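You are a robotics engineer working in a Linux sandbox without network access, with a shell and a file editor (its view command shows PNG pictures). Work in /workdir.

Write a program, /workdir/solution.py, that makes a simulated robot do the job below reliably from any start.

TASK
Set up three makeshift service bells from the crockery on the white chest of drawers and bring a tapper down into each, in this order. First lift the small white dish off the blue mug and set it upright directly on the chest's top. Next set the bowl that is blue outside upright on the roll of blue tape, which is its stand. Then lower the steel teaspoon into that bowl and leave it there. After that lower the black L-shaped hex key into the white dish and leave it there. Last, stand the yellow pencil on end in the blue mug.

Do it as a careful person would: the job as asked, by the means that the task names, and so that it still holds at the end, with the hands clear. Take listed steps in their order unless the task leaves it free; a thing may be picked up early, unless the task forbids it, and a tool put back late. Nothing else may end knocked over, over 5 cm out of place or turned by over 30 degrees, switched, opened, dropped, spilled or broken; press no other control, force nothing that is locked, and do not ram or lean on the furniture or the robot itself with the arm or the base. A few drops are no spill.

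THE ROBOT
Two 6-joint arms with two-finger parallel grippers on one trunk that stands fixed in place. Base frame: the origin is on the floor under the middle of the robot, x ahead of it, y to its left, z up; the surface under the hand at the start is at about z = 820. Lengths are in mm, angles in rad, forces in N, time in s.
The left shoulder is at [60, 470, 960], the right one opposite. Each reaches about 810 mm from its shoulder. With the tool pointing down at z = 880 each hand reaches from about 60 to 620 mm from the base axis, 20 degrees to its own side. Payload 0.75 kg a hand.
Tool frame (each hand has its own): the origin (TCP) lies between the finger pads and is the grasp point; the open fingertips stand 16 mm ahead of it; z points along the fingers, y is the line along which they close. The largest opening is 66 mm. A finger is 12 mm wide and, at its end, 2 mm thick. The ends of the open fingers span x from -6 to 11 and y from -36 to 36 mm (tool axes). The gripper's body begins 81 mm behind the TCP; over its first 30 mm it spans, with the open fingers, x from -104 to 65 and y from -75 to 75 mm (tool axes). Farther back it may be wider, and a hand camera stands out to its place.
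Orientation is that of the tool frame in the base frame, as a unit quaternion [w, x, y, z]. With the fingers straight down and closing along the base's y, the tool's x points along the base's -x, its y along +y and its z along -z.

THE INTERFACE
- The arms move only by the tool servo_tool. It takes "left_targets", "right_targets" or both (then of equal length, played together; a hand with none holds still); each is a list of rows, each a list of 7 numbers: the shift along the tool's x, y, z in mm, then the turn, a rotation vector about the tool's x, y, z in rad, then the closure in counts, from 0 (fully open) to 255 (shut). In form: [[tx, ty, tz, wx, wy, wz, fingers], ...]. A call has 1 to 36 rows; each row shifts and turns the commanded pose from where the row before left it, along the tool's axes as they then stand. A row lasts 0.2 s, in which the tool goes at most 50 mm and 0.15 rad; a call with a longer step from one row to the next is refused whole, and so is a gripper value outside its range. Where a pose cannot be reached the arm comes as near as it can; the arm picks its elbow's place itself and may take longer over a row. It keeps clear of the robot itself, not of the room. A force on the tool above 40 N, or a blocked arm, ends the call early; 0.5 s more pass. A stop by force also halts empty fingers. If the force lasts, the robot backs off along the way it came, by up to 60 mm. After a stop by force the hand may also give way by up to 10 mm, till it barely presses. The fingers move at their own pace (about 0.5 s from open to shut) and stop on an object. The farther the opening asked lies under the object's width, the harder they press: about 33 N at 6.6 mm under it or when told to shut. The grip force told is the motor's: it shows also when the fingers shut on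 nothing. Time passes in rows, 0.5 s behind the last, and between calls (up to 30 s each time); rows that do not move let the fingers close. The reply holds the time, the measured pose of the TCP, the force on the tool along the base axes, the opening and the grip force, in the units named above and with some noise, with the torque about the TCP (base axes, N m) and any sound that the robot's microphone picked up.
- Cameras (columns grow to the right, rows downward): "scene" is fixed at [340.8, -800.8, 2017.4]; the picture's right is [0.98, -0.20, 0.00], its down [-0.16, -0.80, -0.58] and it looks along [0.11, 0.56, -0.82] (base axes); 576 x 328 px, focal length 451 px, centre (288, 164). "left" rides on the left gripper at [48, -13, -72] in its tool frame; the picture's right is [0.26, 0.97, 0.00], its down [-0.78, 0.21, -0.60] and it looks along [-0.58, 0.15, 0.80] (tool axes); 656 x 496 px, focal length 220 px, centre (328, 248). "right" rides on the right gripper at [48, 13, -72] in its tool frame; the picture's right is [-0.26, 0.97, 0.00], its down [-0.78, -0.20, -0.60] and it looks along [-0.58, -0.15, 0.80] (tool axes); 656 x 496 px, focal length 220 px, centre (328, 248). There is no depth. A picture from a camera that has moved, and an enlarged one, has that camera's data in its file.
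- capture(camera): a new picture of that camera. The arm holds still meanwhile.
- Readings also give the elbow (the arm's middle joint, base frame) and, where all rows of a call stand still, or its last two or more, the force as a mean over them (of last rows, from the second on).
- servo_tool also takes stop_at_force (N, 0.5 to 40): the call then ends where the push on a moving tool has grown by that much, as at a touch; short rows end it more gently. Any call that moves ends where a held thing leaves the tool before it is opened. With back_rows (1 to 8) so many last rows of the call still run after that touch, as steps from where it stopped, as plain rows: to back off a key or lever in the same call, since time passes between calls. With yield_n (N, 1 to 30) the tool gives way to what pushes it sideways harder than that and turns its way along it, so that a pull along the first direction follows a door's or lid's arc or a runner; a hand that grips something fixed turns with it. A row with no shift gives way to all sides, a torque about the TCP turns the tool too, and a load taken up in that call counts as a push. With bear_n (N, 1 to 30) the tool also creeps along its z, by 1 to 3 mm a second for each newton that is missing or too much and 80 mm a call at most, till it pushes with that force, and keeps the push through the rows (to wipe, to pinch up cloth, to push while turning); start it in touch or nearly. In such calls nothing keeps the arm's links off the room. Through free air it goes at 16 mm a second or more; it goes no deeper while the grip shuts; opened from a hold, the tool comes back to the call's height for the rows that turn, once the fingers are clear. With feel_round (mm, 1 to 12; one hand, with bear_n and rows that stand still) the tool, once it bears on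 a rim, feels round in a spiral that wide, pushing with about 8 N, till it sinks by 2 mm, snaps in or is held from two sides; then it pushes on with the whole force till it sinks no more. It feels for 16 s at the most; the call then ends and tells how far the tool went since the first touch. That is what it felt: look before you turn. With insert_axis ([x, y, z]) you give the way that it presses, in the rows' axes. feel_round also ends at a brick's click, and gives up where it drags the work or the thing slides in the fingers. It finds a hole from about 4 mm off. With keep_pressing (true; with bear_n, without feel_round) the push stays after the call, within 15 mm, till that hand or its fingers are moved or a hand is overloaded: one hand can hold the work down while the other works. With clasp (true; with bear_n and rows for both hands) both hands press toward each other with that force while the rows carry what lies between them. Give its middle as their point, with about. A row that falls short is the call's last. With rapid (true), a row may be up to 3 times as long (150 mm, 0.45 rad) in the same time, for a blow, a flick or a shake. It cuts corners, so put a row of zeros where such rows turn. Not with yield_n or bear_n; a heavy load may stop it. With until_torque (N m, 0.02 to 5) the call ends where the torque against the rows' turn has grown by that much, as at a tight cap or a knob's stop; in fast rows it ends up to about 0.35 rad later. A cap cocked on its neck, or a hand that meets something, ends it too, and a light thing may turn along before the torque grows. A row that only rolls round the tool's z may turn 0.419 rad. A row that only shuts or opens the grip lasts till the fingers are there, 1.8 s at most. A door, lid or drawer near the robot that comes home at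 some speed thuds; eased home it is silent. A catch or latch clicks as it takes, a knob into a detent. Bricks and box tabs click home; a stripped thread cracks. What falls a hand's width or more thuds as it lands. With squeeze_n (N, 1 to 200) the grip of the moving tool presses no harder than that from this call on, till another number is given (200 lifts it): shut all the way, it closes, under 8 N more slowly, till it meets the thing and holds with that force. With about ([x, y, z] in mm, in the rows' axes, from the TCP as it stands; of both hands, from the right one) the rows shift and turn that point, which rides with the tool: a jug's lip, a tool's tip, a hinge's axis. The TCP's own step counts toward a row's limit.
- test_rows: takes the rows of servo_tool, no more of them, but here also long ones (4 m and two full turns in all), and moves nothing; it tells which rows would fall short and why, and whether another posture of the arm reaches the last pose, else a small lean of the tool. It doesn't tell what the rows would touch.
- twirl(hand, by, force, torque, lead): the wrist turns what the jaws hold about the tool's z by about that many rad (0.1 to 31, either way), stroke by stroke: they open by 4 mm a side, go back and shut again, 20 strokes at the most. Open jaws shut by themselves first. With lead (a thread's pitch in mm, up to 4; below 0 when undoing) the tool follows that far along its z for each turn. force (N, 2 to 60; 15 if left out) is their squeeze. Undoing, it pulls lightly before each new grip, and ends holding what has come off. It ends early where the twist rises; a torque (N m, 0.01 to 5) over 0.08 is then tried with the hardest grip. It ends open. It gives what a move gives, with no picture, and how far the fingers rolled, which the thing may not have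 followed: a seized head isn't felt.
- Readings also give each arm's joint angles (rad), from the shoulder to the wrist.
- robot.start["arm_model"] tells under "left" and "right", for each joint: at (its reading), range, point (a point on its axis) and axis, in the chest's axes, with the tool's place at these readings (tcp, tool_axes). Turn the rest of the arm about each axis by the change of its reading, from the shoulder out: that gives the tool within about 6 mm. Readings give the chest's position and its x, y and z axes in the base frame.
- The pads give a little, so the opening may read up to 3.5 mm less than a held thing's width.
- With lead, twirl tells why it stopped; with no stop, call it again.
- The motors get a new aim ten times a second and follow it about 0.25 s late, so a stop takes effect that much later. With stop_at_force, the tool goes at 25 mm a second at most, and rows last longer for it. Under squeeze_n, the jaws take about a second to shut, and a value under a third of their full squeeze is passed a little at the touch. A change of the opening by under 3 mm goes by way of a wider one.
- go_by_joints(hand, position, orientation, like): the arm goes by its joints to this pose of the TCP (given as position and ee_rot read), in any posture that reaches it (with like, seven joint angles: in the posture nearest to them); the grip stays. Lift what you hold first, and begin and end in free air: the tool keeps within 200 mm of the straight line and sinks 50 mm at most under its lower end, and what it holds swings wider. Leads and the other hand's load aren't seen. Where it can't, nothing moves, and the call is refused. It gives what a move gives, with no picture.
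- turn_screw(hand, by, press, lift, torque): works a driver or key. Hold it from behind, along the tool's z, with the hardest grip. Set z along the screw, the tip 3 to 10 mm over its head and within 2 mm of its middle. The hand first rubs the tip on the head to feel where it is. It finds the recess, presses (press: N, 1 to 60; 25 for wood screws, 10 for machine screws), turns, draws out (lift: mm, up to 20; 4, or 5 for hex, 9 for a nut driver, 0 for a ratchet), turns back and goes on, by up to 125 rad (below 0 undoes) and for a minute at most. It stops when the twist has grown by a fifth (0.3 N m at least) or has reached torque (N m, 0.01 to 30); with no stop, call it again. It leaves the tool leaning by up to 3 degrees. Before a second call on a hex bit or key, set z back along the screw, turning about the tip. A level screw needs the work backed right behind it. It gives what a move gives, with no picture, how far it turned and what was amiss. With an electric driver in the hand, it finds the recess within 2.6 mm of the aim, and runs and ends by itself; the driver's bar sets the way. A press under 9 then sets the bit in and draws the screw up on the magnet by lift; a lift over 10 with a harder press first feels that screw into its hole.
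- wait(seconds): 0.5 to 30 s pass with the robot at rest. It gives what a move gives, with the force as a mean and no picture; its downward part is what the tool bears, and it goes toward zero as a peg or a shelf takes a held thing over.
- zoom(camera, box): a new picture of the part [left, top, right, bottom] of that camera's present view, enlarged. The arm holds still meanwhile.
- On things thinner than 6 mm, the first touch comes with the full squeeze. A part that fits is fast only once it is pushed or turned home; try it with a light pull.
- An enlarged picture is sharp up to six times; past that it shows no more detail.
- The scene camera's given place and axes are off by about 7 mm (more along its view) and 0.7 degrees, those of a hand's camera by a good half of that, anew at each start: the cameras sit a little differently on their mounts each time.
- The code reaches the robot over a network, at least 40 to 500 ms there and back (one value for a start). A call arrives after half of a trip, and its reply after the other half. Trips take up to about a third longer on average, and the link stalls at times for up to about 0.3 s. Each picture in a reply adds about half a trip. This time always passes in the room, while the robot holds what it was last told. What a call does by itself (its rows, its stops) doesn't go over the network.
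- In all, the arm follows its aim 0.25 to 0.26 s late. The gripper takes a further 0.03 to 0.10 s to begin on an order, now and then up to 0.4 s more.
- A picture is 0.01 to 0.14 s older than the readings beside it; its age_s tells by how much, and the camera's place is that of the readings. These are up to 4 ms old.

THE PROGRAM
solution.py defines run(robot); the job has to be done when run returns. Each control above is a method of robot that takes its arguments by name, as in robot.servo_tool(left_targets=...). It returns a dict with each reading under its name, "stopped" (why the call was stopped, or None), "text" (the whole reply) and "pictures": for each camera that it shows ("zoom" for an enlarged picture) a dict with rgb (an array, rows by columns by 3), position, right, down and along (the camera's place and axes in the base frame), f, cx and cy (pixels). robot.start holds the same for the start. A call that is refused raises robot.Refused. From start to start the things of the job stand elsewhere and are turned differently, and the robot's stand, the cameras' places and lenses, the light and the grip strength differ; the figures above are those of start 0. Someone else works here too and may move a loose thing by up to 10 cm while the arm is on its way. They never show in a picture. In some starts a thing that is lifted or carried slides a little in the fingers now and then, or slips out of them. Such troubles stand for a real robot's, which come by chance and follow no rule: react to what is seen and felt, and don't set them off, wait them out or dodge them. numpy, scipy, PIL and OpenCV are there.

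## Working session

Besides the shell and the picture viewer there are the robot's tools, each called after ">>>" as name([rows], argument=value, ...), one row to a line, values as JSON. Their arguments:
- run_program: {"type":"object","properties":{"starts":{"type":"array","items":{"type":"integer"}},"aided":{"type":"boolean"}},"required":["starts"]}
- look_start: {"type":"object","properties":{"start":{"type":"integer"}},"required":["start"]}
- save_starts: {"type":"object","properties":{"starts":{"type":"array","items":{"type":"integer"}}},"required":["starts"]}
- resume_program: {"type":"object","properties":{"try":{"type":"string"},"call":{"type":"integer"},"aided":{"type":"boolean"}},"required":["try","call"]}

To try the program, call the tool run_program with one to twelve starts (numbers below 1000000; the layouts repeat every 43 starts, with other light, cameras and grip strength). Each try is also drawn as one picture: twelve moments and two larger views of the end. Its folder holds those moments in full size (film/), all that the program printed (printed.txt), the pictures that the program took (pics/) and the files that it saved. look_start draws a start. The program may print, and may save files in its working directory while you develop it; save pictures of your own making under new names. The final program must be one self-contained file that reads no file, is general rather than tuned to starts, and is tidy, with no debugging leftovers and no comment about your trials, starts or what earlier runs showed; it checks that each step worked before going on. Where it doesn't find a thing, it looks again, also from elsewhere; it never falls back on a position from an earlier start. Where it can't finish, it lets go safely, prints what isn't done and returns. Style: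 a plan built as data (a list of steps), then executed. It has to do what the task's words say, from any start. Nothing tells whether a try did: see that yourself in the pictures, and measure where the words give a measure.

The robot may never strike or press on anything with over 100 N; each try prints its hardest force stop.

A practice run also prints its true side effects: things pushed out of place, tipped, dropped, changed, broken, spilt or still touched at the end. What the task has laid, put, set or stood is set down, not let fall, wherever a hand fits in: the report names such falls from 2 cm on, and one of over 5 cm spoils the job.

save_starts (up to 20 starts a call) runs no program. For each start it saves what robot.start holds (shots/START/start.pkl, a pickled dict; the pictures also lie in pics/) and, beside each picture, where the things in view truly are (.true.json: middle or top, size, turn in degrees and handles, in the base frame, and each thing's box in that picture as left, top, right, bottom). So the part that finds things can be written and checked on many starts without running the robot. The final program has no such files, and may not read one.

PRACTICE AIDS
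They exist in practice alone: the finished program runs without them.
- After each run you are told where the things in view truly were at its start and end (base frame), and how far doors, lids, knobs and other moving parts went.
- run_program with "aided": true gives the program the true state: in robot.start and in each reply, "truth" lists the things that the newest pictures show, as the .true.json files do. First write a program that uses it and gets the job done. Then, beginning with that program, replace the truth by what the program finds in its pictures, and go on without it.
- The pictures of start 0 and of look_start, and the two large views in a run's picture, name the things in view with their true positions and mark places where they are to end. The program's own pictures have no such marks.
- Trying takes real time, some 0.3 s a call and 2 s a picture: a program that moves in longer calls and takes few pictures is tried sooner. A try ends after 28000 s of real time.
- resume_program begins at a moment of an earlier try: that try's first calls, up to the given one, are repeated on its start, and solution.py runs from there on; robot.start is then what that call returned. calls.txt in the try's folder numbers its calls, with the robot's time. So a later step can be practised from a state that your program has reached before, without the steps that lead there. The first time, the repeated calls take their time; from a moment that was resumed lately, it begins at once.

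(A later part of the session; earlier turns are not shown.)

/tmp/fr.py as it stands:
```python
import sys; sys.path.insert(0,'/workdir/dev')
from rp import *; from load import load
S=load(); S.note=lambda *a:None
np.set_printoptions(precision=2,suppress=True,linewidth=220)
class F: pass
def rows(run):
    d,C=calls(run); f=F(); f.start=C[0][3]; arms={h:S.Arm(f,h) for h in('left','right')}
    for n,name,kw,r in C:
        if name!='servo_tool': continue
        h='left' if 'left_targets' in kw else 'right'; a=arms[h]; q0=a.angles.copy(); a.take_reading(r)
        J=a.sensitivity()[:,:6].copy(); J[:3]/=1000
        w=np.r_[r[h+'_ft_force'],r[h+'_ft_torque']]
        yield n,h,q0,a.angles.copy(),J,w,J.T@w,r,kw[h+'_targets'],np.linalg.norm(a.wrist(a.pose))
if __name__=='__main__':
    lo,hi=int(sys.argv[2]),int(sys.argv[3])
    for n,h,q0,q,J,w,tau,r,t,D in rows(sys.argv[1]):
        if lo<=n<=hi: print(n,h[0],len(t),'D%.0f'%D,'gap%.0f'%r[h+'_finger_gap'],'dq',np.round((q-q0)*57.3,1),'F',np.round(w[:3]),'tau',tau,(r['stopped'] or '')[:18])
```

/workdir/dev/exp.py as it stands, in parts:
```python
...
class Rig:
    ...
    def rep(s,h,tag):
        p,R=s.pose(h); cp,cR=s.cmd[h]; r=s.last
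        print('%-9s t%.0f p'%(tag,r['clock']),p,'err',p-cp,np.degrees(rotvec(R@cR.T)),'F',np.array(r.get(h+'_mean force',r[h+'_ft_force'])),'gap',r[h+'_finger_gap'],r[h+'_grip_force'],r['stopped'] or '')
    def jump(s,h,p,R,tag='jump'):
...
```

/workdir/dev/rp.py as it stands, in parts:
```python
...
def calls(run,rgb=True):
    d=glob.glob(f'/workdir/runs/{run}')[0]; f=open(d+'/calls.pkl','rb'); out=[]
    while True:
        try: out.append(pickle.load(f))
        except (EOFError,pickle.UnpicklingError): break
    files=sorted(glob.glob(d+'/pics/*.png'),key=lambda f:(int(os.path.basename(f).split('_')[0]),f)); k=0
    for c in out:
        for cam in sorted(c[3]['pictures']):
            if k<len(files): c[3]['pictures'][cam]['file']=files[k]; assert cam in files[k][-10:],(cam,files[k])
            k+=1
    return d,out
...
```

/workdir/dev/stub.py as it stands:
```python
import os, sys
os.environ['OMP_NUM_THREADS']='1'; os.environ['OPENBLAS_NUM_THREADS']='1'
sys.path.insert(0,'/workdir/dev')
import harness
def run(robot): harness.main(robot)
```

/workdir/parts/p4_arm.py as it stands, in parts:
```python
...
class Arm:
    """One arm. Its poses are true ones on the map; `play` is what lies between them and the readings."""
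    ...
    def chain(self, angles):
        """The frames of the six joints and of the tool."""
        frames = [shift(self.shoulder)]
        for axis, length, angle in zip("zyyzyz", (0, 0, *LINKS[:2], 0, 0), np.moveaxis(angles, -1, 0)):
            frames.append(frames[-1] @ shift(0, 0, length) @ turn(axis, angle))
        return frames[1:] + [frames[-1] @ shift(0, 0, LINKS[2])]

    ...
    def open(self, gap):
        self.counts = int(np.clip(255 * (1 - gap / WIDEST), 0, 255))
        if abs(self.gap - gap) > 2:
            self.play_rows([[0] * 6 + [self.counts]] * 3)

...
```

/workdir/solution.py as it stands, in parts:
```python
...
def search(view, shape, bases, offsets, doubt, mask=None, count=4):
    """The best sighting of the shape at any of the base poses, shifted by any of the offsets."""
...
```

```bash
cd /workdir && cat > /tmp/fr2.py <<'E'
import sys; sys.path.insert(0,'/tmp')
from fr import *
import glob,os
R=[]
for run in sorted(glob.glob('/workdir/runs/0[01][9012]_start*')):
    if not os.path.exists(run+'/calls.pkl'): continue
    run=os.path.basename(run)
    try:
      for n,h,q0,q,J,w,tau,r,t,D in rows(run):
        a=S.Arm.__new__(S.Arm); a.shoulder=np.array([60,470.*(1 if h=='left' else -1),960]); fr=a.chain(q); wr=fr[3][:3,3]
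        Jw=np.column_stack([np.cross(fr[k][:3,'xyz'.index('zyy'[k])],wr-fr[k][:3,3]) for k in range(3)])/1000
        R.append((run,n,h,D,r[h+'_finger_gap'],r[h+'_grip_force'],q,q-q0,w,Jw.T@w[:3],bool(r['stopped']),len(t)))
    except Exception as e: print(run,e)
pickle.dump(R,open('/tmp/fr.pkl','wb'))
print(len(R))
for x in R:
    if x[0]=='012_start16' and 50<=x[1]<=125: print(x[1],x[2][0],'D%.0f g%.0f'%(x[3],x[4]),'dq',np.round(x[7][:3]*57.3,1),'F',np.round(x[8][:3]),'T',x[8][3:],'tw',x[9],x[10])
E
python /tmp/fr2.py
```

```text
3851
50 r D571 g66 dq [-43.2  69.1 -66.8] F [-17. -19.  -0.] T [-0.2   0.28 -0.22] tw [ 0.04 -3.07  1.02] False
52 r D568 g66 dq [-0.2  2.4  1.5] F [2. 4. 6.] T [-0.23  0.29 -0.21] tw [ 0.63 -2.74 -1.87] False
54 r D568 g36 dq [-0.1  0.1  0.1] F [-6. -5.  3.] T [-0.15  0.02 -0.14] tw [ 0.55 -2.24 -0.37] False
55 r D568 g36 dq [ 0.1  1.7 -0.1] F [-4. -5.  4.] T [-0.14  0.18 -0.18] tw [-0.47 -2.87 -0.82] False
56 r D567 g36 dq [0.1 1.3 0.5] F [-5. -3.  4.] T [-0.32  0.13 -0.24] tw [ 0.85 -2.87 -0.92] False
57 r D567 g36 dq [-0.1  1.  -0.1] F [-17. -18.   4.] T [-0.2   0.22 -0.23] tw [ 0.29 -3.49  0.82] False
58 r D567 g10 dq [ 0.   0.3 -0.1] F [-11. -13.   2.] T [ 0.    0.3  -0.17] tw [-0.24 -2.23  0.62] False
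59 r D567 g10 dq [ 0.1 -1.1 -0. ] F [-0. -1.  1.] T [-0.01  0.41 -0.22] tw [-0.05 -0.62 -0.23] True
60 r D567 g10 dq [ 0.1 -0.1  0.5] F [11. 12.  1.] T [-0.18  0.28 -0.25] tw [ 0.05  0.43 -1.56] True
61 r D567 g10 dq [ 0.  -0.1 -0.2] F [-8. -9. -2.] T [ 0.41 -0.24  0.24] tw [-0.04  0.57  1.58] True
62 r D567 g10 dq [-0.1 -0.2 -0.3] F [  8.  10. -14.] T [ 0.04  0.3  -0.13] tw [0.45 9.1  3.28] False
63 r D570 g10 dq [ 0.1 -0.  -1.5] F [ 14.  17. -17.] T [-0.03  0.22 -0.12] tw [ 0.2  11.18  3.54] False
64 r D569 g10 dq [-0.1 -0.   0.8] F [-14. -17.  -4.] T [ 0.34 -0.12  0.24] tw [-0.45  0.79  2.76] True
65 r D570 g10 dq [ 0.1 -0.  -0.5] F [ 4.  4. -0.] T [ 0.03  0.2  -0.01] tw [ 0.17  0.65 -0.25] True
66 r D569 g10 dq [ 0.1 -0.2  0.3] F [2. 3. 0.] T [0.08 0.12 0.01] tw [ 0.45  0.02 -0.32] True
67 r D532 g10 dq [ 3.9 -9.5 16.9] F [17. 22. -9.] T [ 0.01  0.35 -0.25] tw [-0.29  6.84 -0.37] False
68 r D531 g10 dq [ 0.1 -0.6  0.6] F [18. 22. -9.] T [-0.04  0.35 -0.29] tw [-0.57  6.93 -0.41] False
69 r D530 g10 dq [ 0.  -0.2  0.2] F [16. 21. -8.] T [-0.03  0.37 -0.28] tw [ 0.14  6.44 -0.43] False
71 r D529 g10 dq [-1.5 -1.1  0.7] F [16. 22. -8.] T [-0.16  0.2  -0.22] tw [ 0.92  6.53 -0.48] False
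73 r D529 g10 dq [ 0.   0.6 -0.1] F [ -7. -12.   0.] T [0.4  0.14 0.1 ] tw [-1.26 -1.18  1.4 ] False
74 r D527 g10 dq [0.1 1.  0.7] F [2. 2. 3.] T [-0.1   0.38 -0.26] tw [-0.18 -1.48 -1.28] False
75 r D527 g10 dq [0.2 0.1 0. ] F [-12. -15.  -0.] T [0.21 0.07 0.06] tw [-0.04 -1.28  2.25] False
76 r D528 g10 dq [-0.1  0.  -0.5] F [-12. -16.  -1.] T [0.24 0.02 0.13] tw [-0.3  -0.88  2.51] False
77 r D526 g10 dq [ 0.  -0.   0.7] F [1. 4. 2.] T [-0.13  0.23 -0.2 ] tw [ 0.98 -0.57 -0.85] False
78 r D526 g10 dq [-0.   0.2 -0.1] F [1. 2. 4.] T [-0.06  0.35 -0.26] tw [ 0.32 -1.67 -1.22] False
79 r D526 g10 dq [0.  0.3 0.1] F [-0.  1.  3.] T [-0.08  0.31 -0.26] tw [ 0.51 -1.72 -1.03] False
80 r D526 g10 dq [-0.   0.2  0. ] F [0. 1. 3.] T [-0.1   0.35 -0.22] tw [ 0.23 -1.64 -1.05] False
81 r D525 g10 dq [-0.  -0.   0.3] F [2. 3. 4.] T [-0.17  0.31 -0.29] tw [ 0.24 -1.99 -1.52] False
82 r D525 g10 dq [0.  0.1 0.1] F [2. 3. 6.] T [-0.22  0.34 -0.32] tw [ 0.2  -2.74 -2.01] False
83 r D525 g10 dq [-0.   0.   0.1] F [1. 3. 6.] T [-0.31  0.39 -0.33] tw [ 0.67 -2.91 -1.93] False
84 r D525 g10 dq [ 0.   0.1 -0.1] F [-1. -0.  8.] T [-0.27  0.36 -0.36] tw [ 0.29 -4.1  -2.08] False
85 r D525 g10 dq [0. 0. 0.] F [-2. -4. -0.] T [ 0.39 -0.33  0.35] tw [-0.5  -0.26  0.63] False
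86 r D524 g36 dq [0.  0.  0.1] F [-1. -0.  1.] T [ 0.17 -0.17  0.29] tw [ 0.23 -0.57 -0.17] False
87 r D535 g36 dq [-0.1 -3.3 -4. ] F [ 2.  2. -8.] T [ 0.23 -0.04  0.08] tw [-0.29  4.69  2.19] False
88 r D357 g36 dq [ 41.7 -63.8  51.6] F [ 1. 13.  2.] T [ 0.38 -0.08  0.  ] tw [-0.32  3.04 -0.94] False
94 l D542 g66 dq [ 40.9  33.9 -53.8] F [-11.  11. -12.] T [-0.25 -0.38  0.08] tw [-0.29 -0.94  2.28] False
96 l D569 g66 dq [ -1.9  39.  -13.1] F [-15.  18.   0.] T [0.24 0.28 0.32] tw [ 0.18 -2.68  1.09] False
98 l D564 g66 dq [-0.2  1.6  2.8] F [ 0. -1.  5.] T [0.23 0.19 0.35] tw [-0.32 -2.84 -1.58] False
100 l D563 g36 dq [0.  0.1 0.3] F [-0.  1.  4.] T [0.18 0.19 0.31] tw [ 0.15 -2.42 -1.14] False
101 l D560 g36 dq [0.2 0.8 1.8] F [ 3. -5.  5.] T [0.18 0.18 0.4 ] tw [-0.81 -2.53 -1.96] False
102 l D559 g36 dq [-0.1  1.3  0.4] F [ 1. -1.  5.] T [0.22 0.17 0.35] tw [ 0.05 -2.57 -1.46] False
103 l D559 g36 dq [-0.1  0.9  0.1] F [-0.  0.  4.] T [ 0.33 -0.02  0.29] tw [-0.17 -2.52 -1.23] False
104 l D558 g11 dq [-0.   0.1  0.5] F [ 3. -3.  5.] T [0.24 0.27 0.19] tw [ 0.18 -2.88 -1.99] False
105 l D563 g10 dq [ 0.1 -1.3 -2.8] F [  5.  -7. -12.] T [ 0.15 -0.16 -0.18] tw [-0.3   7.42  2.85] False
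106 l D562 g10 dq [ 0.  -2.6  0.9] F [ 21. -25.  -8.] T [0.49 0.2  0.36] tw [-0.29  6.83 -0.14] False
108 l D566 g10 dq [-0.1 -3.4 -2.2] F [  5.  -4. -13.] T [ 0.05 -0.28 -0.27] tw [0.45 7.73 3.44] False
109 l D543 g10 dq [-0.  -6.2 10.8] F [ 19. -22.  -5.] T [0.51 0.22 0.34] tw [-0.14  6.01 -0.71] False
110 l D566 g10 dq [ -0.    4.2 -10.7] F [-18.  22.  -5.] T [ 0.07 -0.31 -0.25] tw [ 0.56 -1.08  2.61] False
113 l D567 g10 dq [ -0.  -11.2  -0.7] F [ 7. -8. -7.] T [ 0.02 -0.36 -0.2 ] tw [-0.19  6.38  2.45] False
114 l D481 g10 dq [ 50.7 -24.3  33.6] F [20. -1.  2.] T [0.31 0.57 0.3 ] tw [-0.55  4.52 -1.02] False
115 l D404 g10 dq [-0.7  9.2 21.5] F [ 2. -0.  3.] T [0.35 0.36 0.39] tw [-0.21 -0.89 -0.97] False
116 l D400 g10 dq [-0.2  2.4  1.1] F [ 1. -0.  3.] T [0.38 0.32 0.4 ] tw [-0.08 -0.95 -0.8 ] False
117 l D399 g10 dq [0.2 0.  0.1] F [-2. -0. -5.] T [ 0.12  0.07 -0.25] tw [-0.02  1.63  1.53] False
118 l D400 g10 dq [-0.1  0.  -0.2] F [ -3.   2. -10.] T [-0.02  0.   -0.35] tw [0.65 3.69 2.95] False
119 l D400 g10 dq [-0.1 -0.4 -0.1] F [  6.  -0. -10.] T [0.41 0.26 0.36] tw [-0.15  4.32  1.27] False
121 l D400 g10 dq [-0.2 -0.3 -0.1] F [  1.   2. -13.] T [ 0.04  0.   -0.37] tw [0.82 5.   2.85] False
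123 l D397 g10 dq [0.2 1.6 0.8] F [ 3. -2.  2.] T [0.44 0.25 0.38] tw [-0.68 -0.79 -1.13] False
124 l D397 g10 dq [0.  1.  0.1] F [-1.  1.  3.] T [-0.16  0.14 -0.3 ] tw [ 0.48 -1.39 -0.57] False
125 l D397 g10 dq [ 0.1 -0.  -0. ] F [ 5. -2. -4.] T [0.35 0.13 0.22] tw [-0.74  2.02  0.01] False
```

```bash
cd /workdir && cp dev/stub.py solution.py && cat > dev/sm.py <<'E'
"""Short summary of runs."""
import sys,glob,re,os
for d in sorted(glob.glob('/workdir/runs/%s_start*'%sys.argv[1]),key=lambda d:int(d.split('start')[1])):
    L=open(d+'/notes.txt').read().splitlines(); out=[]
    for l in L:
        w=l.split()
        if len(w)<2: continue
        if w[1]=='MOVE': m=re.search(r'MOVE (.*) (left|right) (\S+) (.*) tilt (\S+)',l); out.append('%s:%s%s%s/%s'%(w[0],m[1][:3],m[2][0].upper(),'>'*(m[4]!='None'),m[5]))
        elif w[1]=='SETBACK': out.append('[%s %s]'%(w[0],l.split('SETBACK ')[1].split(' @')[0].strip()))
        elif w[1]=='STOP': out.append('S%s'%w[-1][:3])
        elif w[1]=='LOOKOUT': out.append('L')
        elif w[1]=='END': out.append('n%s cpu%s'%(w[0],w[-1]))
        elif 'Traceback' in l: out.append('CRASH')
    p=open(d+'/printed.txt').read()
    print(d.split('start')[1],'OK' if 'three bells' in p else 'NOT',' '.join(out))
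E
```

```text
(no output)
```

>>> run_program(starts=[2,4,5,6,7,8,10,11,12,13,14,15], aided=true)

```text
start 2: the program ran to its end; ended at 544 s after 376 calls; force stops 2, the hardest at 40 N; side effects: none; picture: runs/013_start2/film.png
truly, at the start (base frame, mm): small dish middle [470.0, -180.0, 926.0], turned 90.0 degrees; white chest top top [511.0, 200.0, 820.0], turned -90.0 degrees; cereal bowl middle [640.0, -123.0, 854.0], turned -162.0 degrees; masking tape middle [549.0, 95.0, 832.0], turned 39.0 degrees; teaspoon middle [354.0, 32.0, 827.0], turned -174.0 degrees; hex key middle [353.0, 119.0, 822.0], turned 9.0 degrees; pencil middle [352.0, -33.0, 824.0], turned 12.0 degrees; mug middle [470.0, -162.0, 867.0], turned 90.0 degrees; lid middle [470.0, 410.0, 1030.0], turned -110.0 degrees; water bottle middle [470.0, 410.0, 926.0], turned -110.0 degrees
truly, at the end (base frame, mm): small dish middle [368.0, -122.0, 831.0], turned 87.0 degrees; white chest top top [511.0, 200.0, 820.0], turned -90.0 degrees; cereal bowl middle [542.0, 135.0, 871.0], turned 161.0 degrees; masking tape middle [541.0, 135.0, 832.0], turned 37.0 degrees; teaspoon middle [566.0, 126.0, 883.0], turned 164.0 degrees; hex key middle [368.0, -133.0, 839.0], turned 104.0 degrees; pencil middle [470.0, -162.0, 898.0], turned -82.0 degrees; mug middle [470.0, -162.0, 867.0], turned 89.0 degrees; lid middle [470.0, 410.0, 1030.0], turned -110.0 degrees
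truly, parts that move: top white chest drawer slides from 0 (shut) to 343 (open) mm: 0 at the start, 0 to 0 on the way, 0 at the end; second white chest drawer slides from 0 (shut) to 343 (open) mm: 0 at the start, 0 to 0 on the way, 0 at the end
The three bells are set up, each with its tapper.

start 4: the program ran to its end; ended at 517 s after 303 calls; force stops 0; side effects: none; picture: runs/013_start4/film.png
truly, at the start (base frame, mm): small dish middle [470.0, -228.0, 926.0], turned 90.0 degrees; white chest top top [511.0, 100.0, 820.0], turned -90.0 degrees; cereal bowl middle [625.0, -103.0, 854.0], turned -81.0 degrees; masking tape middle [471.0, 175.0, 832.0], turned -15.0 degrees; teaspoon middle [468.0, -37.0, 827.0], turned 82.0 degrees; hex key middle [319.0, 114.0, 822.0], turned -131.0 degrees; pencil middle [345.0, -155.0, 824.0], turned -43.0 degrees; mug middle [470.0, -210.0, 867.0], turned 90.0 degrees; lid middle [470.0, 362.0, 1030.0], turned -110.0 degrees; water bottle middle [470.0, 362.0, 926.0], turned -110.0 degrees
truly, at the end (base frame, mm): small dish middle [357.0, -280.0, 831.0], turned 88.0 degrees; white chest top top [511.0, 100.0, 820.0], turned -90.0 degrees; cereal bowl middle [470.0, 177.0, 871.0], turned -83.0 degrees; masking tape middle [470.0, 177.0, 832.0], turned -15.0 degrees; teaspoon middle [462.0, 153.0, 883.0], turned 74.0 degrees; hex key middle [361.0, -264.0, 838.0], turned -106.0 degrees; pencil middle [463.0, -211.0, 897.0], turned -66.0 degrees; mug middle [470.0, -210.0, 867.0], turned 90.0 degrees; lid middle [470.0, 362.0, 1030.0], turned -110.0 degrees; water bottle middle [470.0, 362.0, 926.0], turned -110.0 degrees
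truly, parts that move: top white chest drawer slides from 0 (shut) to 343 (open) mm: 0 at the start, 0 to 0 on the way, 0 at the end; second white chest drawer slides from 0 (shut) to 343 (open) mm: 0 at the start, 0 to 0 on the way, 0 at the end
The three bells are set up, each with its tapper.

start 5: the program ran to its end; ended at 423 s after 292 calls; force stops 0; side effects: none; picture: runs/013_start5/film.png
truly, at the start (base frame, mm): small dish middle [470.0, -211.0, 926.0], turned 90.0 degrees; white chest top top [511.0, 200.0, 820.0], turned -90.0 degrees; cereal bowl middle [641.0, -129.0, 854.0], turned -155.0 degrees; masking tape middle [562.0, 96.0, 832.0], turned 48.0 degrees; teaspoon middle [398.0, -44.0, 827.0], turned -96.0 degrees; hex key middle [340.0, 93.0, 822.0], turned -68.0 degrees; pencil middle [328.0, -176.0, 824.0], turned 85.0 degrees; mug middle [470.0, -193.0, 867.0], turned 90.0 degrees; lid middle [470.0, 379.0, 1030.0], turned -110.0 degrees; water bottle middle [470.0, 379.0, 926.0], turned -110.0 degrees
truly, at the end (base frame, mm): small dish middle [426.0, 121.0, 831.0], turned -168.0 degrees; white chest top top [511.0, 200.0, 820.0], turned -90.0 degrees; cereal bowl middle [562.0, 97.0, 871.0], turned -156.0 degrees; masking tape middle [562.0, 97.0, 832.0], turned 48.0 degrees; teaspoon middle [590.0, 89.0, 884.0], turned 165.0 degrees; hex key middle [422.0, 133.0, 838.0], turned -75.0 degrees; pencil middle [481.0, -225.0, 898.0], turned 132.0 degrees; mug middle [470.0, -193.0, 867.0], turned 90.0 degrees; lid middle [470.0, 379.0, 1030.0], turned -110.0 degrees; water bottle middle [470.0, 379.0, 926.0], turned -110.0 degrees
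truly, parts that move: top white chest drawer slides from 0 (shut) to 343 (open) mm: 0 at the start, 0 to 0 on the way, 0 at the end; second white chest drawer slides from 0 (shut) to 343 (open) mm: 0 at the start, 0 to 0 on the way, 0 at the end
Setback: the bowl is not where it was.
The three bells are set up, each with its tapper.

start 6: the program ran to its end; ended at 407 s after 232 calls; force stops 0; side effects: none; picture: runs/013_start6/film.png
truly, at the start (base frame, mm): small dish middle [470.0, -252.0, 926.0], turned 90.0 degrees; white chest top top [511.0, 100.0, 820.0], turned -90.0 degrees; cereal bowl middle [641.0, -123.0, 854.0], turned -15.0 degrees; masking tape middle [492.0, 92.0, 832.0], turned -80.0 degrees; teaspoon middle [345.0, -31.0, 827.0], turned 169.0 degrees; hex key middle [328.0, 186.0, 822.0], turned -57.0 degrees; pencil middle [344.0, -219.0, 824.0], turned -42.0 degrees; mug middle [470.0, -234.0, 867.0], turned 90.0 degrees; lid middle [470.0, 338.0, 1030.0], turned -110.0 degrees; water bottle middle [470.0, 338.0, 926.0], turned -110.0 degrees
truly, at the end (base frame, mm): small dish middle [369.0, 50.0, 831.0], turned 124.0 degrees; white chest top top [511.0, 100.0, 820.0], turned -90.0 degrees; cereal bowl middle [492.0, 89.0, 870.0], turned -19.0 degrees; masking tape middle [493.0, 89.0, 832.0], turned -79.0 degrees; teaspoon middle [518.0, 82.0, 883.0], turned 163.0 degrees; hex key middle [376.0, 62.0, 838.0], turned -120.0 degrees; pencil middle [463.0, -235.0, 897.0], turned -64.0 degrees; mug middle [470.0, -234.0, 867.0], turned 91.0 degrees; lid middle [470.0, 338.0, 1030.0], turned -110.0 degrees; water bottle middle [470.0, 338.0, 926.0], turned -110.0 degrees
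truly, parts that move: top white chest drawer slides from 0 (shut) to 343 (open) mm: 0 at the start, 0 to 0 on the way, 0 at the end; second white chest drawer slides from 0 (shut) to 343 (open) mm: 0 at the start, 0 to 0 on the way, 0 at the end
The three bells are set up, each with its tapper.

start 7: the program ran to its end; ended at 439 s after 288 calls; force stops 0; side effects: none; picture: runs/013_start7/film.png
truly, at the start (base frame, mm): small dish middle [590.0, -40.0, 926.0], turned 90.0 degrees; white chest top top [511.0, 200.0, 820.0], turned -90.0 degrees; cereal bowl middle [650.0, 110.0, 854.0], turned 90.0 degrees; masking tape middle [631.0, 390.0, 832.0], turned -126.0 degrees; teaspoon middle [361.0, 185.0, 827.0], turned -163.0 degrees; hex key middle [360.0, 297.0, 822.0], turned -67.0 degrees; pencil middle [504.0, -32.0, 824.0], turned 87.0 degrees; mug middle [590.0, -22.0, 867.0], turned 90.0 degrees
truly, at the end (base frame, mm): small dish middle [368.0, 29.0, 831.0], turned 54.0 degrees; white chest top top [511.0, 200.0, 820.0], turned -90.0 degrees; cereal bowl middle [619.0, 390.0, 870.0], turned 125.0 degrees; masking tape middle [619.0, 391.0, 832.0], turned -127.0 degrees; teaspoon middle [638.0, 394.0, 886.0], turned -164.0 degrees; hex key middle [379.0, 41.0, 838.0], turned -135.0 degrees; pencil middle [606.0, -53.0, 898.0], turned -39.0 degrees; mug middle [592.0, -23.0, 867.0], turned 87.0 degrees
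truly, parts that move: top white chest drawer slides from 0 (shut) to 343 (open) mm: 0 at the start, 0 to 0 on the way, 0 at the end; second white chest drawer slides from 0 (shut) to 343 (open) mm: 0 at the start, 0 to 0 on the way, 0 at the end
The three bells are set up, each with its tapper.

start 8: the program ran to its end; ended at 919 s after 473 calls; force stops 4, the hardest at 41 N; side effects: dish tipped; picture: runs/013_start8/film.png
truly, at the start (base frame, mm): small dish middle [520.0, -317.0, 926.0], turned 90.0 degrees; white chest top top [561.0, 100.0, 820.0], turned -90.0 degrees; cereal bowl middle [655.0, -173.0, 854.0], turned 173.0 degrees; masking tape middle [541.0, 102.0, 832.0], turned -29.0 degrees; teaspoon middle [397.0, -83.0, 827.0], turned 12.0 degrees; hex key middle [425.0, -21.0, 822.0], turned 4.0 degrees; pencil middle [401.0, -272.0, 824.0], turned -61.0 degrees; mug middle [520.0, -299.0, 867.0], turned 90.0 degrees; lid middle [520.0, 273.0, 1030.0], turned -110.0 degrees; water bottle middle [520.0, 273.0, 926.0], turned -110.0 degrees
truly, at the end (base frame, mm): cereal bowl middle [547.0, 119.0, 870.0], turned -110.0 degrees; masking tape middle [547.0, 119.0, 832.0], turned -22.0 degrees; teaspoon middle [573.0, 116.0, 883.0], turned 166.0 degrees; hex key middle [400.0, -94.0, 822.0], turned 165.0 degrees; pencil middle [401.0, -272.0, 824.0], turned -61.0 degrees; mug middle [520.0, -299.0, 867.0], turned 89.0 degrees; lid middle [520.0, 273.0, 1030.0], turned -110.0 degrees
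truly, parts that move: top white chest drawer slides from 0 (shut) to 343 (open) mm: 0 at the start, 0 to 0 on the way, 0 at the end; second white chest drawer slides from 0 (shut) to 343 (open) mm: 0 at the start, 0 to 0 on the way, 0 at the end
Setback: the dish has slipped from the fingers.
Setback: the dish has slipped from the fingers.
Setback: the bowl is not where it was.
Setback: the right arm is held up.
Not done: set the white dish upright on the chest's top.
Not done: lower the hex key into the dish.
Not done: stand the pencil on end in the mug.

start 10: the program ran to its end; ended at 421 s after 245 calls; force stops 0; side effects: none; picture: runs/013_start10/film.png
truly, at the start (base frame, mm): small dish middle [564.0, -40.0, 926.0], turned 90.0 degrees; white chest top top [511.0, 200.0, 820.0], turned -90.0 degrees; cereal bowl middle [624.0, 110.0, 854.0], turned 90.0 degrees; masking tape middle [670.0, 377.0, 832.0], turned -178.0 degrees; teaspoon middle [366.0, 266.0, 827.0], turned -82.0 degrees; hex key middle [563.0, 280.0, 822.0], turned 75.0 degrees; pencil middle [396.0, 100.0, 824.0], turned -25.0 degrees; mug middle [564.0, -22.0, 867.0], turned 90.0 degrees
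truly, at the end (base frame, mm): small dish middle [363.0, 11.0, 831.0], turned 97.0 degrees; white chest top top [511.0, 200.0, 820.0], turned -90.0 degrees; cereal bowl middle [670.0, 378.0, 871.0], turned 120.0 degrees; masking tape middle [669.0, 378.0, 832.0], turned -179.0 degrees; teaspoon middle [693.0, 388.0, 884.0], turned -160.0 degrees; hex key middle [359.0, -8.0, 838.0], turned 90.0 degrees; pencil middle [574.0, -57.0, 898.0], turned 108.0 degrees; mug middle [564.0, -22.0, 867.0], turned 91.0 degrees
truly, parts that move: top white chest drawer slides from 0 (shut) to 343 (open) mm: 0 at the start, 0 to 0 on the way, 0 at the end; second white chest drawer slides from 0 (shut) to 343 (open) mm: 0 at the start, 0 to 0 on the way, 0 at the end
The three bells are set up, each with its tapper.

start 11: the program ran to its end; ended at 505 s after 313 calls; force stops 0; side effects: none; picture: runs/013_start11/film.png
truly, at the start (base frame, mm): small dish middle [544.0, -90.0, 926.0], turned 90.0 degrees; white chest top top [511.0, 150.0, 820.0], turned -90.0 degrees; cereal bowl middle [604.0, 60.0, 854.0], turned 90.0 degrees; masking tape middle [627.0, 236.0, 832.0], turned 19.0 degrees; teaspoon middle [355.0, 137.0, 827.0], turned -81.0 degrees; hex key middle [461.0, 249.0, 822.0], turned 152.0 degrees; pencil middle [444.0, 38.0, 824.0], turned -91.0 degrees; mug middle [544.0, -72.0, 867.0], turned 90.0 degrees; lid middle [544.0, 500.0, 1030.0], turned -110.0 degrees
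truly, at the end (base frame, mm): small dish middle [370.0, -63.0, 831.0], turned 86.0 degrees; white chest top top [511.0, 150.0, 820.0], turned -90.0 degrees; cereal bowl middle [621.0, 243.0, 871.0], turned 97.0 degrees; masking tape middle [621.0, 243.0, 832.0], turned 21.0 degrees; teaspoon middle [646.0, 250.0, 883.0], turned -164.0 degrees; hex key middle [381.0, -71.0, 838.0], turned 149.0 degrees; pencil middle [561.0, -99.0, 898.0], turned 155.0 degrees; mug middle [545.0, -73.0, 867.0], turned 89.0 degrees
truly, parts that move: top white chest drawer slides from 0 (shut) to 343 (open) mm: 0 at the start, 0 to 0 on the way, 0 at the end; second white chest drawer slides from 0 (shut) to 343 (open) mm: 0 at the start, 0 to 0 on the way, 0 at the end
The three bells are set up, each with its tapper.

start 12: the program ran to its end; ended at 429 s after 263 calls; force stops 0; side effects: none; picture: runs/013_start12/film.png
truly, at the start (base frame, mm): small dish middle [470.0, -207.0, 926.0], turned 90.0 degrees; white chest top top [511.0, 200.0, 820.0], turned -90.0 degrees; cereal bowl middle [645.0, -74.0, 854.0], turned 172.0 degrees; masking tape middle [524.0, 223.0, 832.0], turned -108.0 degrees; teaspoon middle [312.0, 117.0, 827.0], turned -105.0 degrees; hex key middle [389.0, 219.0, 822.0], turned 76.0 degrees; pencil middle [352.0, -177.0, 824.0], turned -113.0 degrees; mug middle [470.0, -189.0, 867.0], turned 90.0 degrees; lid middle [470.0, 383.0, 1030.0], turned -110.0 degrees; water bottle middle [470.0, 383.0, 926.0], turned -110.0 degrees
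truly, at the end (base frame, mm): small dish middle [377.0, 42.0, 831.0], turned 155.0 degrees; white chest top top [511.0, 200.0, 820.0], turned -90.0 degrees; cereal bowl middle [524.0, 223.0, 871.0], turned -169.0 degrees; masking tape middle [524.0, 223.0, 832.0], turned -108.0 degrees; teaspoon middle [543.0, 239.0, 884.0], turned -134.0 degrees; hex key middle [375.0, 25.0, 838.0], turned 76.0 degrees; pencil middle [471.0, -189.0, 897.0], turned -91.0 degrees; mug middle [470.0, -189.0, 867.0], turned 90.0 degrees; lid middle [470.0, 383.0, 1030.0], turned -110.0 degrees; water bottle middle [470.0, 383.0, 926.0], turned -110.0 degrees
truly, parts that move: top white chest drawer slides from 0 (shut) to 343 (open) mm: 0 at the start, 0 to 0 on the way, 0 at the end; second white chest drawer slides from 0 (shut) to 343 (open) mm: 0 at the start, 0 to 0 on the way, 0 at the end
The three bells are set up, each with its tapper.

start 13: the program ran to its end; ended at 464 s after 229 calls; force stops 0; side effects: none; picture: runs/013_start13/film.png
truly, at the start (base frame, mm): small dish middle [520.0, -295.0, 926.0], turned 90.0 degrees; white chest top top [561.0, 100.0, 820.0], turned -90.0 degrees; cereal bowl middle [580.0, -145.0, 854.0], turned 90.0 degrees; masking tape middle [622.0, 45.0, 832.0], turned 116.0 degrees; teaspoon middle [360.0, -111.0, 827.0], turned 98.0 degrees; hex key middle [454.0, 99.0, 822.0], turned 6.0 degrees; pencil middle [413.0, -165.0, 824.0], turned -93.0 degrees; mug middle [520.0, -277.0, 867.0], turned 90.0 degrees; lid middle [520.0, 295.0, 1030.0], turned -110.0 degrees; water bottle middle [520.0, 295.0, 926.0], turned -110.0 degrees
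truly, at the end (base frame, mm): small dish middle [416.0, -1.0, 831.0], turned 151.0 degrees; white chest top top [561.0, 100.0, 820.0], turned -90.0 degrees; cereal bowl middle [622.0, 44.0, 871.0], turned 102.0 degrees; masking tape middle [622.0, 45.0, 832.0], turned 117.0 degrees; teaspoon middle [375.0, -137.0, 827.0], turned 97.0 degrees; hex key middle [454.0, 99.0, 822.0], turned 6.0 degrees; pencil middle [413.0, -165.0, 824.0], turned -93.0 degrees; mug middle [520.0, -277.0, 867.0], turned 90.0 degrees
truly, parts that move: top white chest drawer slides from 0 (shut) to 343 (open) mm: 0 at the start, 0 to 0 on the way, 0 at the end; second white chest drawer slides from 0 (shut) to 343 (open) mm: 0 at the start, 0 to 0 on the way, 0 at the end
Setback: the spoon is not where it was.
Setback: the spoon is not where it was.
Setback: the spoon is not where it was.
Setback: the spoon is not where it was.
Setback: the spoon is not where it was.
Setback: the spoon is not where it was.
Setback: the spoon is not where it was.
Setback: the spoon is not where it was.
Not done: lower the teaspoon into the bowl.
Not done: lower the hex key into the dish.
Not done: stand the pencil on end in the mug.

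start 14: the program ran to its end; ended at 479 s after 331 calls; force stops 1, the hardest at 40 N; side effects: none; picture: runs/013_start14/film.png
truly, at the start (base frame, mm): small dish middle [520.0, -280.0, 926.0], turned 90.0 degrees; white chest top top [561.0, 100.0, 820.0], turned -90.0 degrees; cereal bowl middle [624.0, -82.0, 854.0], turned 176.0 degrees; masking tape middle [582.0, 138.0, 832.0], turned 68.0 degrees; teaspoon middle [402.0, -79.0, 827.0], turned -144.0 degrees; hex key middle [442.0, 41.0, 822.0], turned 114.0 degrees; pencil middle [436.0, -234.0, 824.0], turned 109.0 degrees; mug middle [520.0, -262.0, 867.0], turned 90.0 degrees; lid middle [520.0, 310.0, 1030.0], turned -110.0 degrees; water bottle middle [520.0, 310.0, 926.0], turned -110.0 degrees
truly, at the end (base frame, mm): small dish middle [412.0, 165.0, 831.0], turned -167.0 degrees; white chest top top [561.0, 100.0, 820.0], turned -90.0 degrees; cereal bowl middle [581.0, 140.0, 870.0], turned -151.0 degrees; masking tape middle [581.0, 140.0, 832.0], turned 68.0 degrees; teaspoon middle [600.0, 120.0, 883.0], turned 135.0 degrees; hex key middle [416.0, 150.0, 838.0], turned 105.0 degrees; pencil middle [532.0, -267.0, 899.0], turned 82.0 degrees; mug middle [534.0, -269.0, 867.0], turned 90.0 degrees; lid middle [520.0, 310.0, 1030.0], turned -110.0 degrees
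truly, parts that move: top white chest drawer slides from 0 (shut) to 343 (open) mm: 0 at the start, 0 to 0 on the way, 0 at the end; second white chest drawer slides from 0 (shut) to 343 (open) mm: 0 at the start, 0 to 0 on the way, 0 at the end
The three bells are set up, each with its tapper.

start 15: the program ran to its end; ended at 430 s after 238 calls; force stops 0; side effects: none; picture: runs/013_start15/film.png
truly, at the start (base frame, mm): small dish middle [520.0, -164.0, 926.0], turned 90.0 degrees; white chest top top [561.0, 250.0, 820.0], turned -90.0 degrees; cereal bowl middle [580.0, -14.0, 854.0], turned 90.0 degrees; masking tape middle [672.0, 150.0, 832.0], turned -106.0 degrees; teaspoon middle [354.0, 8.0, 827.0], turned -97.0 degrees; hex key middle [435.0, 105.0, 822.0], turned 48.0 degrees; pencil middle [440.0, -69.0, 824.0], turned -97.0 degrees; mug middle [520.0, -146.0, 867.0], turned 90.0 degrees; lid middle [520.0, 426.0, 1030.0], turned -110.0 degrees; water bottle middle [520.0, 426.0, 926.0], turned -110.0 degrees
truly, at the end (base frame, mm): small dish middle [395.0, 166.0, 831.0], turned 139.0 degrees; white chest top top [561.0, 250.0, 820.0], turned -90.0 degrees; cereal bowl middle [667.0, 152.0, 870.0], turned 91.0 degrees; masking tape middle [667.0, 152.0, 832.0], turned -107.0 degrees; teaspoon middle [692.0, 147.0, 883.0], turned 165.0 degrees; hex key middle [386.0, 156.0, 838.0], turned 44.0 degrees; pencil middle [520.0, -145.0, 898.0], turned -79.0 degrees; mug middle [520.0, -146.0, 867.0], turned 91.0 degrees
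truly, parts that move: top white chest drawer slides from 0 (shut) to 343 (open) mm: 0 at the start, 0 to 0 on the way, 0 at the end; second white chest drawer slides from 0 (shut) to 343 (open) mm: 0 at the start, 0 to 0 on the way, 0 at the end
The three bells are set up, each with its tapper.
```

```bash
cd /workdir; python dev/sm.py 013; grep -v locate runs/013_start8/notes.txt | grep -v "touch" | cut -c1-230 | head -60; cat runs/013_start8/printed.txt | head -3
```

```text
2 OK 5:disR>/14 46:bowR>/41 87:bowL/47 S558 S538 L 133:bowL/18 181:bowL/19 225:spoL/0 275:hexL/15 326:penR/25 n376 cpu110
4 OK 5:disR>/14 47:bowR>/18 L 90:bowL/18 131:spoR>/15 173:spoL/0 215:hexR/30 255:penR/25 n303 cpu110
5 OK 6:disR>/33 45:bowR>/22 91:bowL/18 [97 the bowl is not where it was] 103:bowL/47 153:spoL/15 192:hexL/0 240:penR/25 n292 cpu84
6 OK 5:disR>/14 51:bowR/41 94:spoL/15 139:hexL/0 181:penR/25 n232 cpu69
7 OK 5:disR>/33 59:bowL/34 104:bowL/10 151:spoL/0 197:hexL/0 237:penL/35 n288 cpu51
8 NOT 6:disR>/14 [19 the dish has slipped from the fingers] 26:disR>/14 [38 the dish has slipped from the fingers] L L L L 60:bowR>/18 L 98:bowL/47 [100 the bowl is not where it was] L L L L 118:bowR>/18 L 162:bowL/47 L L L L 233:bowL/31 L 293:spoR>/15 L L L L 344:spoL/0 L 401:hexR/15 S499 S498 S498 S498 [441 the right arm is held up] L L L L n473 cpu250
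10 OK 7:disR>/33 60:bowL/18 108:spoL/0 154:hexL/15 194:penL/12 n245 cpu59
11 OK 8:disR>/14 62:bowL/34 111:bowL/11 159:spoL/0 210:hexL/15 262:penL/12 n313 cpu74
12 OK L L 13:disR>/14 50:bowR>/41 93:bowL/18 129:spoL/0 172:hexL/15 212:penR/12 n263 cpu71
13 NOT 5:disR>/14 45:bowR>/18 86:bowL/47 139:spoL/30 [142 the spoon is not where it was] 147:spoL/30 [154 the spoon is not where it was] 159:spoR>/30 [164 the spoon is not where it was] 169:spoL/30 [176 the spoon is not where it was] 181:spoL/30 [188 the spoon is not where it was] 193:spoL/30 [200 the spoon is not where it was] 205:spoL/30 [212 the spoon is not where it was] 217:spoL/30 [224 the spoon is not where it was] n229 cpu182
14 OK 5:disR>/47 52:bowR>/34 96:bowL/40 141:spoR>/0 189:spoL/15 236:hexL/15 274:penR/25 S527 n331 cpu67
15 OK L L 13:disR>/33 54:bowL/41 98:spoL/0 140:hexL/0 181:penR/12 n238 cpu77
   6 map mug? 0.69 dish? 0.90 bowl? 1.00 tape? 1.00 bott? 0.73 
   6 map penc? 0.55 hex ? 1.00 spoo? 0.77 
   6 MAP mug [ 520 -318  820] t0 | dish [ 520 -318  914] t0 | bowl [ 656 -172  820] t0 | tape [541 102 820] t0 | bott [519 268 819] t0 | penc [ 401 -272  819] t0 | hex  [426 -36 819] t0 | spoo [398 -88 820] t0
   6 TRUTH dish [ 520 -317  926] y90 t0 | bowl [ 655 -173  854] y173 t0 | tape [541 102 832] y-29 t0 | poon [397 -83 827] y12 t0 |  key [425 -21 822] y4 t0 | ncil [ 401 -272  824] y-61 t0 | mug [ 520 -299  867] y90 t0 
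   6 MOVE dish right 0.1 [ 446.4 -170.6  820. ] tilt 14 
  10 find dish 0.86/1.00/0.98 [ 0.3  0.4 -0.7  0.   0.   0. ]  @ [ 520 -317] z[914 937] y90 t0
  13 find dish 0.81/0.89/0.97 [ 0.   0.  -0.2 -0.   0.   0. ]  @ [ 520 -317] z[914 937] y90 t0
  18 shut 3.9 [ 1.1 -1.2 -0.5 -0.3  0.   0.2]  @ [ 520 -317] z[914 938] y90 t0
  19 SETBACK the dish has slipped from the fingers  @ [ 519 -315] z[911 940] y90 t3
  26 map mug? 0.69 dish? 0.76 bowl 1.00 tape 1.00 bott 0.74 
  26 map penc? 0.58 hex  1.00 spoo 0.76 
  26 MAP bowl [ 656 -172  820] t0 | tape [541 102 820] t0 | bott [519 269 819] t0 | hex  [426 -36 819] t0 | spoo [396 -89 820] t0 | mug [ 520 -318  820] t0 | dish [ 519 -317  914] t0 | penc [ 401 -272  819] t0
  26 TRUTH dish [ 519 -315  926] y90 t3 | bowl [ 655 -173  854] y173 t0 | tape [541 102 832] y-29 t0 | poon [397 -83 827] y12 t0 |  key [425 -21 822] y4 t0 | ncil [ 401 -272  824] y-61 t0 | mug [ 520 -299  867] y90 t0 
  26 MOVE dish right 0.1 [ 486.4 -170.6  820. ] tilt 14 
  29 find dish 0.77/0.92/0.97 [-0.1  0.1  0.3  0.1  0.   0. ]  @ [ 519 -315] z[911 940] y90 t3
  31 find dish 0.74/0.86/0.97 [-0.   0.1  0.1  0.1  0.   0. ]  @ [ 519 -315] z[911 940] y90 t3
  37 shut 4.3 [ 0.6  0.5  0.8 -0.   0.1  0.2]  @ [ 520 -315] z[912 940] y90 t2
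  38 SETBACK the dish has slipped from the fingers  @ [ 520 -327] z[906 947] y90 t10
  45 map mug? 0.05 dish? 0.80 bowl 1.00 tape 1.00 bott 0.74 
  47 LOOKOUT [ 520.5 -318.2  820. ] 
  48 map mug? 0.35 
  52 LOOKOUT [531.4 419.4 820. ] 
  53 map mug? 0.00 
  55 LOOKOUT [531.4 209.4 820. ] 
  56 map mug? 0.00 
  58 LOOKOUT [531.4 -10.6 820. ] 
  59 map mug? 0.86 
  59 map penc? 0.57 hex  1.00 spoo 0.74 
  60 MAP bowl [ 656 -172  820] t0 | tape [541 102 820] t0 | bott [519 269 819] t0 | hex  [426 -36 819] t0 | spoo [395 -89 820] t0 | dish [ 528 -305  820] t0 | mug [ 520 -318  820] t0 | penc [ 401 -272  819] t0
  60 TRUTH dish [ 520 -327  926] y90 t10 | bowl [ 655 -173  854] y173 t0 | tape [541 102 832] y-29 t0 | poon [397 -83 827] y12 t0 |  key [425 -21 822] y4 t0 | ncil [ 401 -272  824] y-61 t0 | mug [ 520 -299  867] y90 t0 
  60 MOVE bowl right 3.9 [566.4 -70.6 820. ] tilt 18 
  62 find bowl 0.85/0.73/0.98 [ 0.  -0.2  0.1 -0.1 -0.1 -0.2]  @ [ 655 -173] z[820 888] y173 t0
  64 find bowl 0.83/0.61/0.97 [ 0.1 -0.1 -0.  -0.1 -0.  -0.1]  @ [ 655 -173] z[820 888] y173 t0
  73 shut 10.8 [-0.8  0.6 -3.9 -0.3  0.2  0.2]  @ [ 655 -173] z[820 888] y173 t0
  75 load bowl 0.96 0.27 [-1.5 -3.1 -0.5  4.   0.8  1.5] gap 10.8  @ [ 651 -177] z[841 931] y171 t7
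  78 load bowl 1.00 0.26 [ 0.2 -0.2 -0.   0.1  0.  -0.1] gap 10.8  @ [564 -71] z[847 917] y173 t1
  79 load bowl 0.96 0.26 [ 0.2 -0.1 -0.2  0.1  0.1 -0. ] gap 10.8  @ [564 -71] z[847 917] y173 t1
  87 release [ 0.   0.8  2.6 -0.   0.  -0.1]  @ [566 -69] z[819 889] y172 t1
  94 map mug? 0.05 dish 0.86 bowl 0.99 tape 0.99 bott 0.74 
  96 LOOKOUT [ 520.9 -318.6  820.3] 
  97 map mug? 0.62 
  97 map penc? 0.56 hex  1.00 spoo 0.83 
  98 MAP tape [541 102 820] t0 | bott [519 269 819] t0 | hex  [426 -36 819] t0 | spoo [397 -89 820] t0 | dish [ 535 -301  820] t0 | bowl [567 -68 820] t0 | mug [ 522 -318  819] t0 | penc [ 401 -272  819] t0
  98 TRUTH dish [ 520 -327  926] y90 t10 | bowl [566 -69 854] y172 t0 | tape [541 102 832] y-29 t0 | poon [397 -83 827] y12 t0 |  key [425 -21 822] y4 t0 | ncil [ 401 -272  824] y-61 t0 | mug [ 520 -299  867] y90 t0 
  98 MOVE bowl left 2.1 None tilt 47 
 100 find bowl 0.21/0.56/0.96 [ 1.1 -7.7  0.1 -0.  -0.  -0. ]  @ [ 549 -142] z[820 888] y172 t0
 100 map bowl? 0.78 
 100 SETBACK the bowl is not where it was  @ [ 549 -142] z[820 888] y172 t0
 106 map mug? 0.16 dish? 0.80 bowl 1.00 tape 1.00 bott 0.74 
 107 LOOKOUT [ 522.3 -318.3  819.9] 
 108 map mug? 0.39 
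 110 LOOKOUT [531.4 419.4 820. ] 
 111 map mug? 0.00 
 113 LOOKOUT [531.4 209.4 820. ] 
 114 map mug? 0.00 
 116 LOOKOUT [531.4 -10.6 820. ] 
 117 map mug? 0.54 
 117 map penc? 0.57 hex  1.00 spoo 0.84 
 118 MAP tape [541 101 821] t0 | bott [519 269 819] t0 | hex  [426 -36 819] t0 | spoo [398 -89 820] t0 | bowl [ 549 -141  820] t0 | dish [ 528 -305  820] t0 | mug [ 519 -317  820] t0 | penc [ 401 -272  819] t0
 118 TRUTH dish [ 520 -327  926] y90 t10 | bowl [ 549 -142  854] y172 t0 | tape [541 102 832] y-29 t0 | poon [397 -83 827] y12 t0 |  key [425 -21 822] y4 t0 | ncil [ 401 -272  824] y-61 t0 | mug [ 520 -299  867] y90 t0 
Setback: the dish has slipped from the fingers.
Setback: the dish has slipped from the fingers.
Setback: the bowl is not where it was.
```

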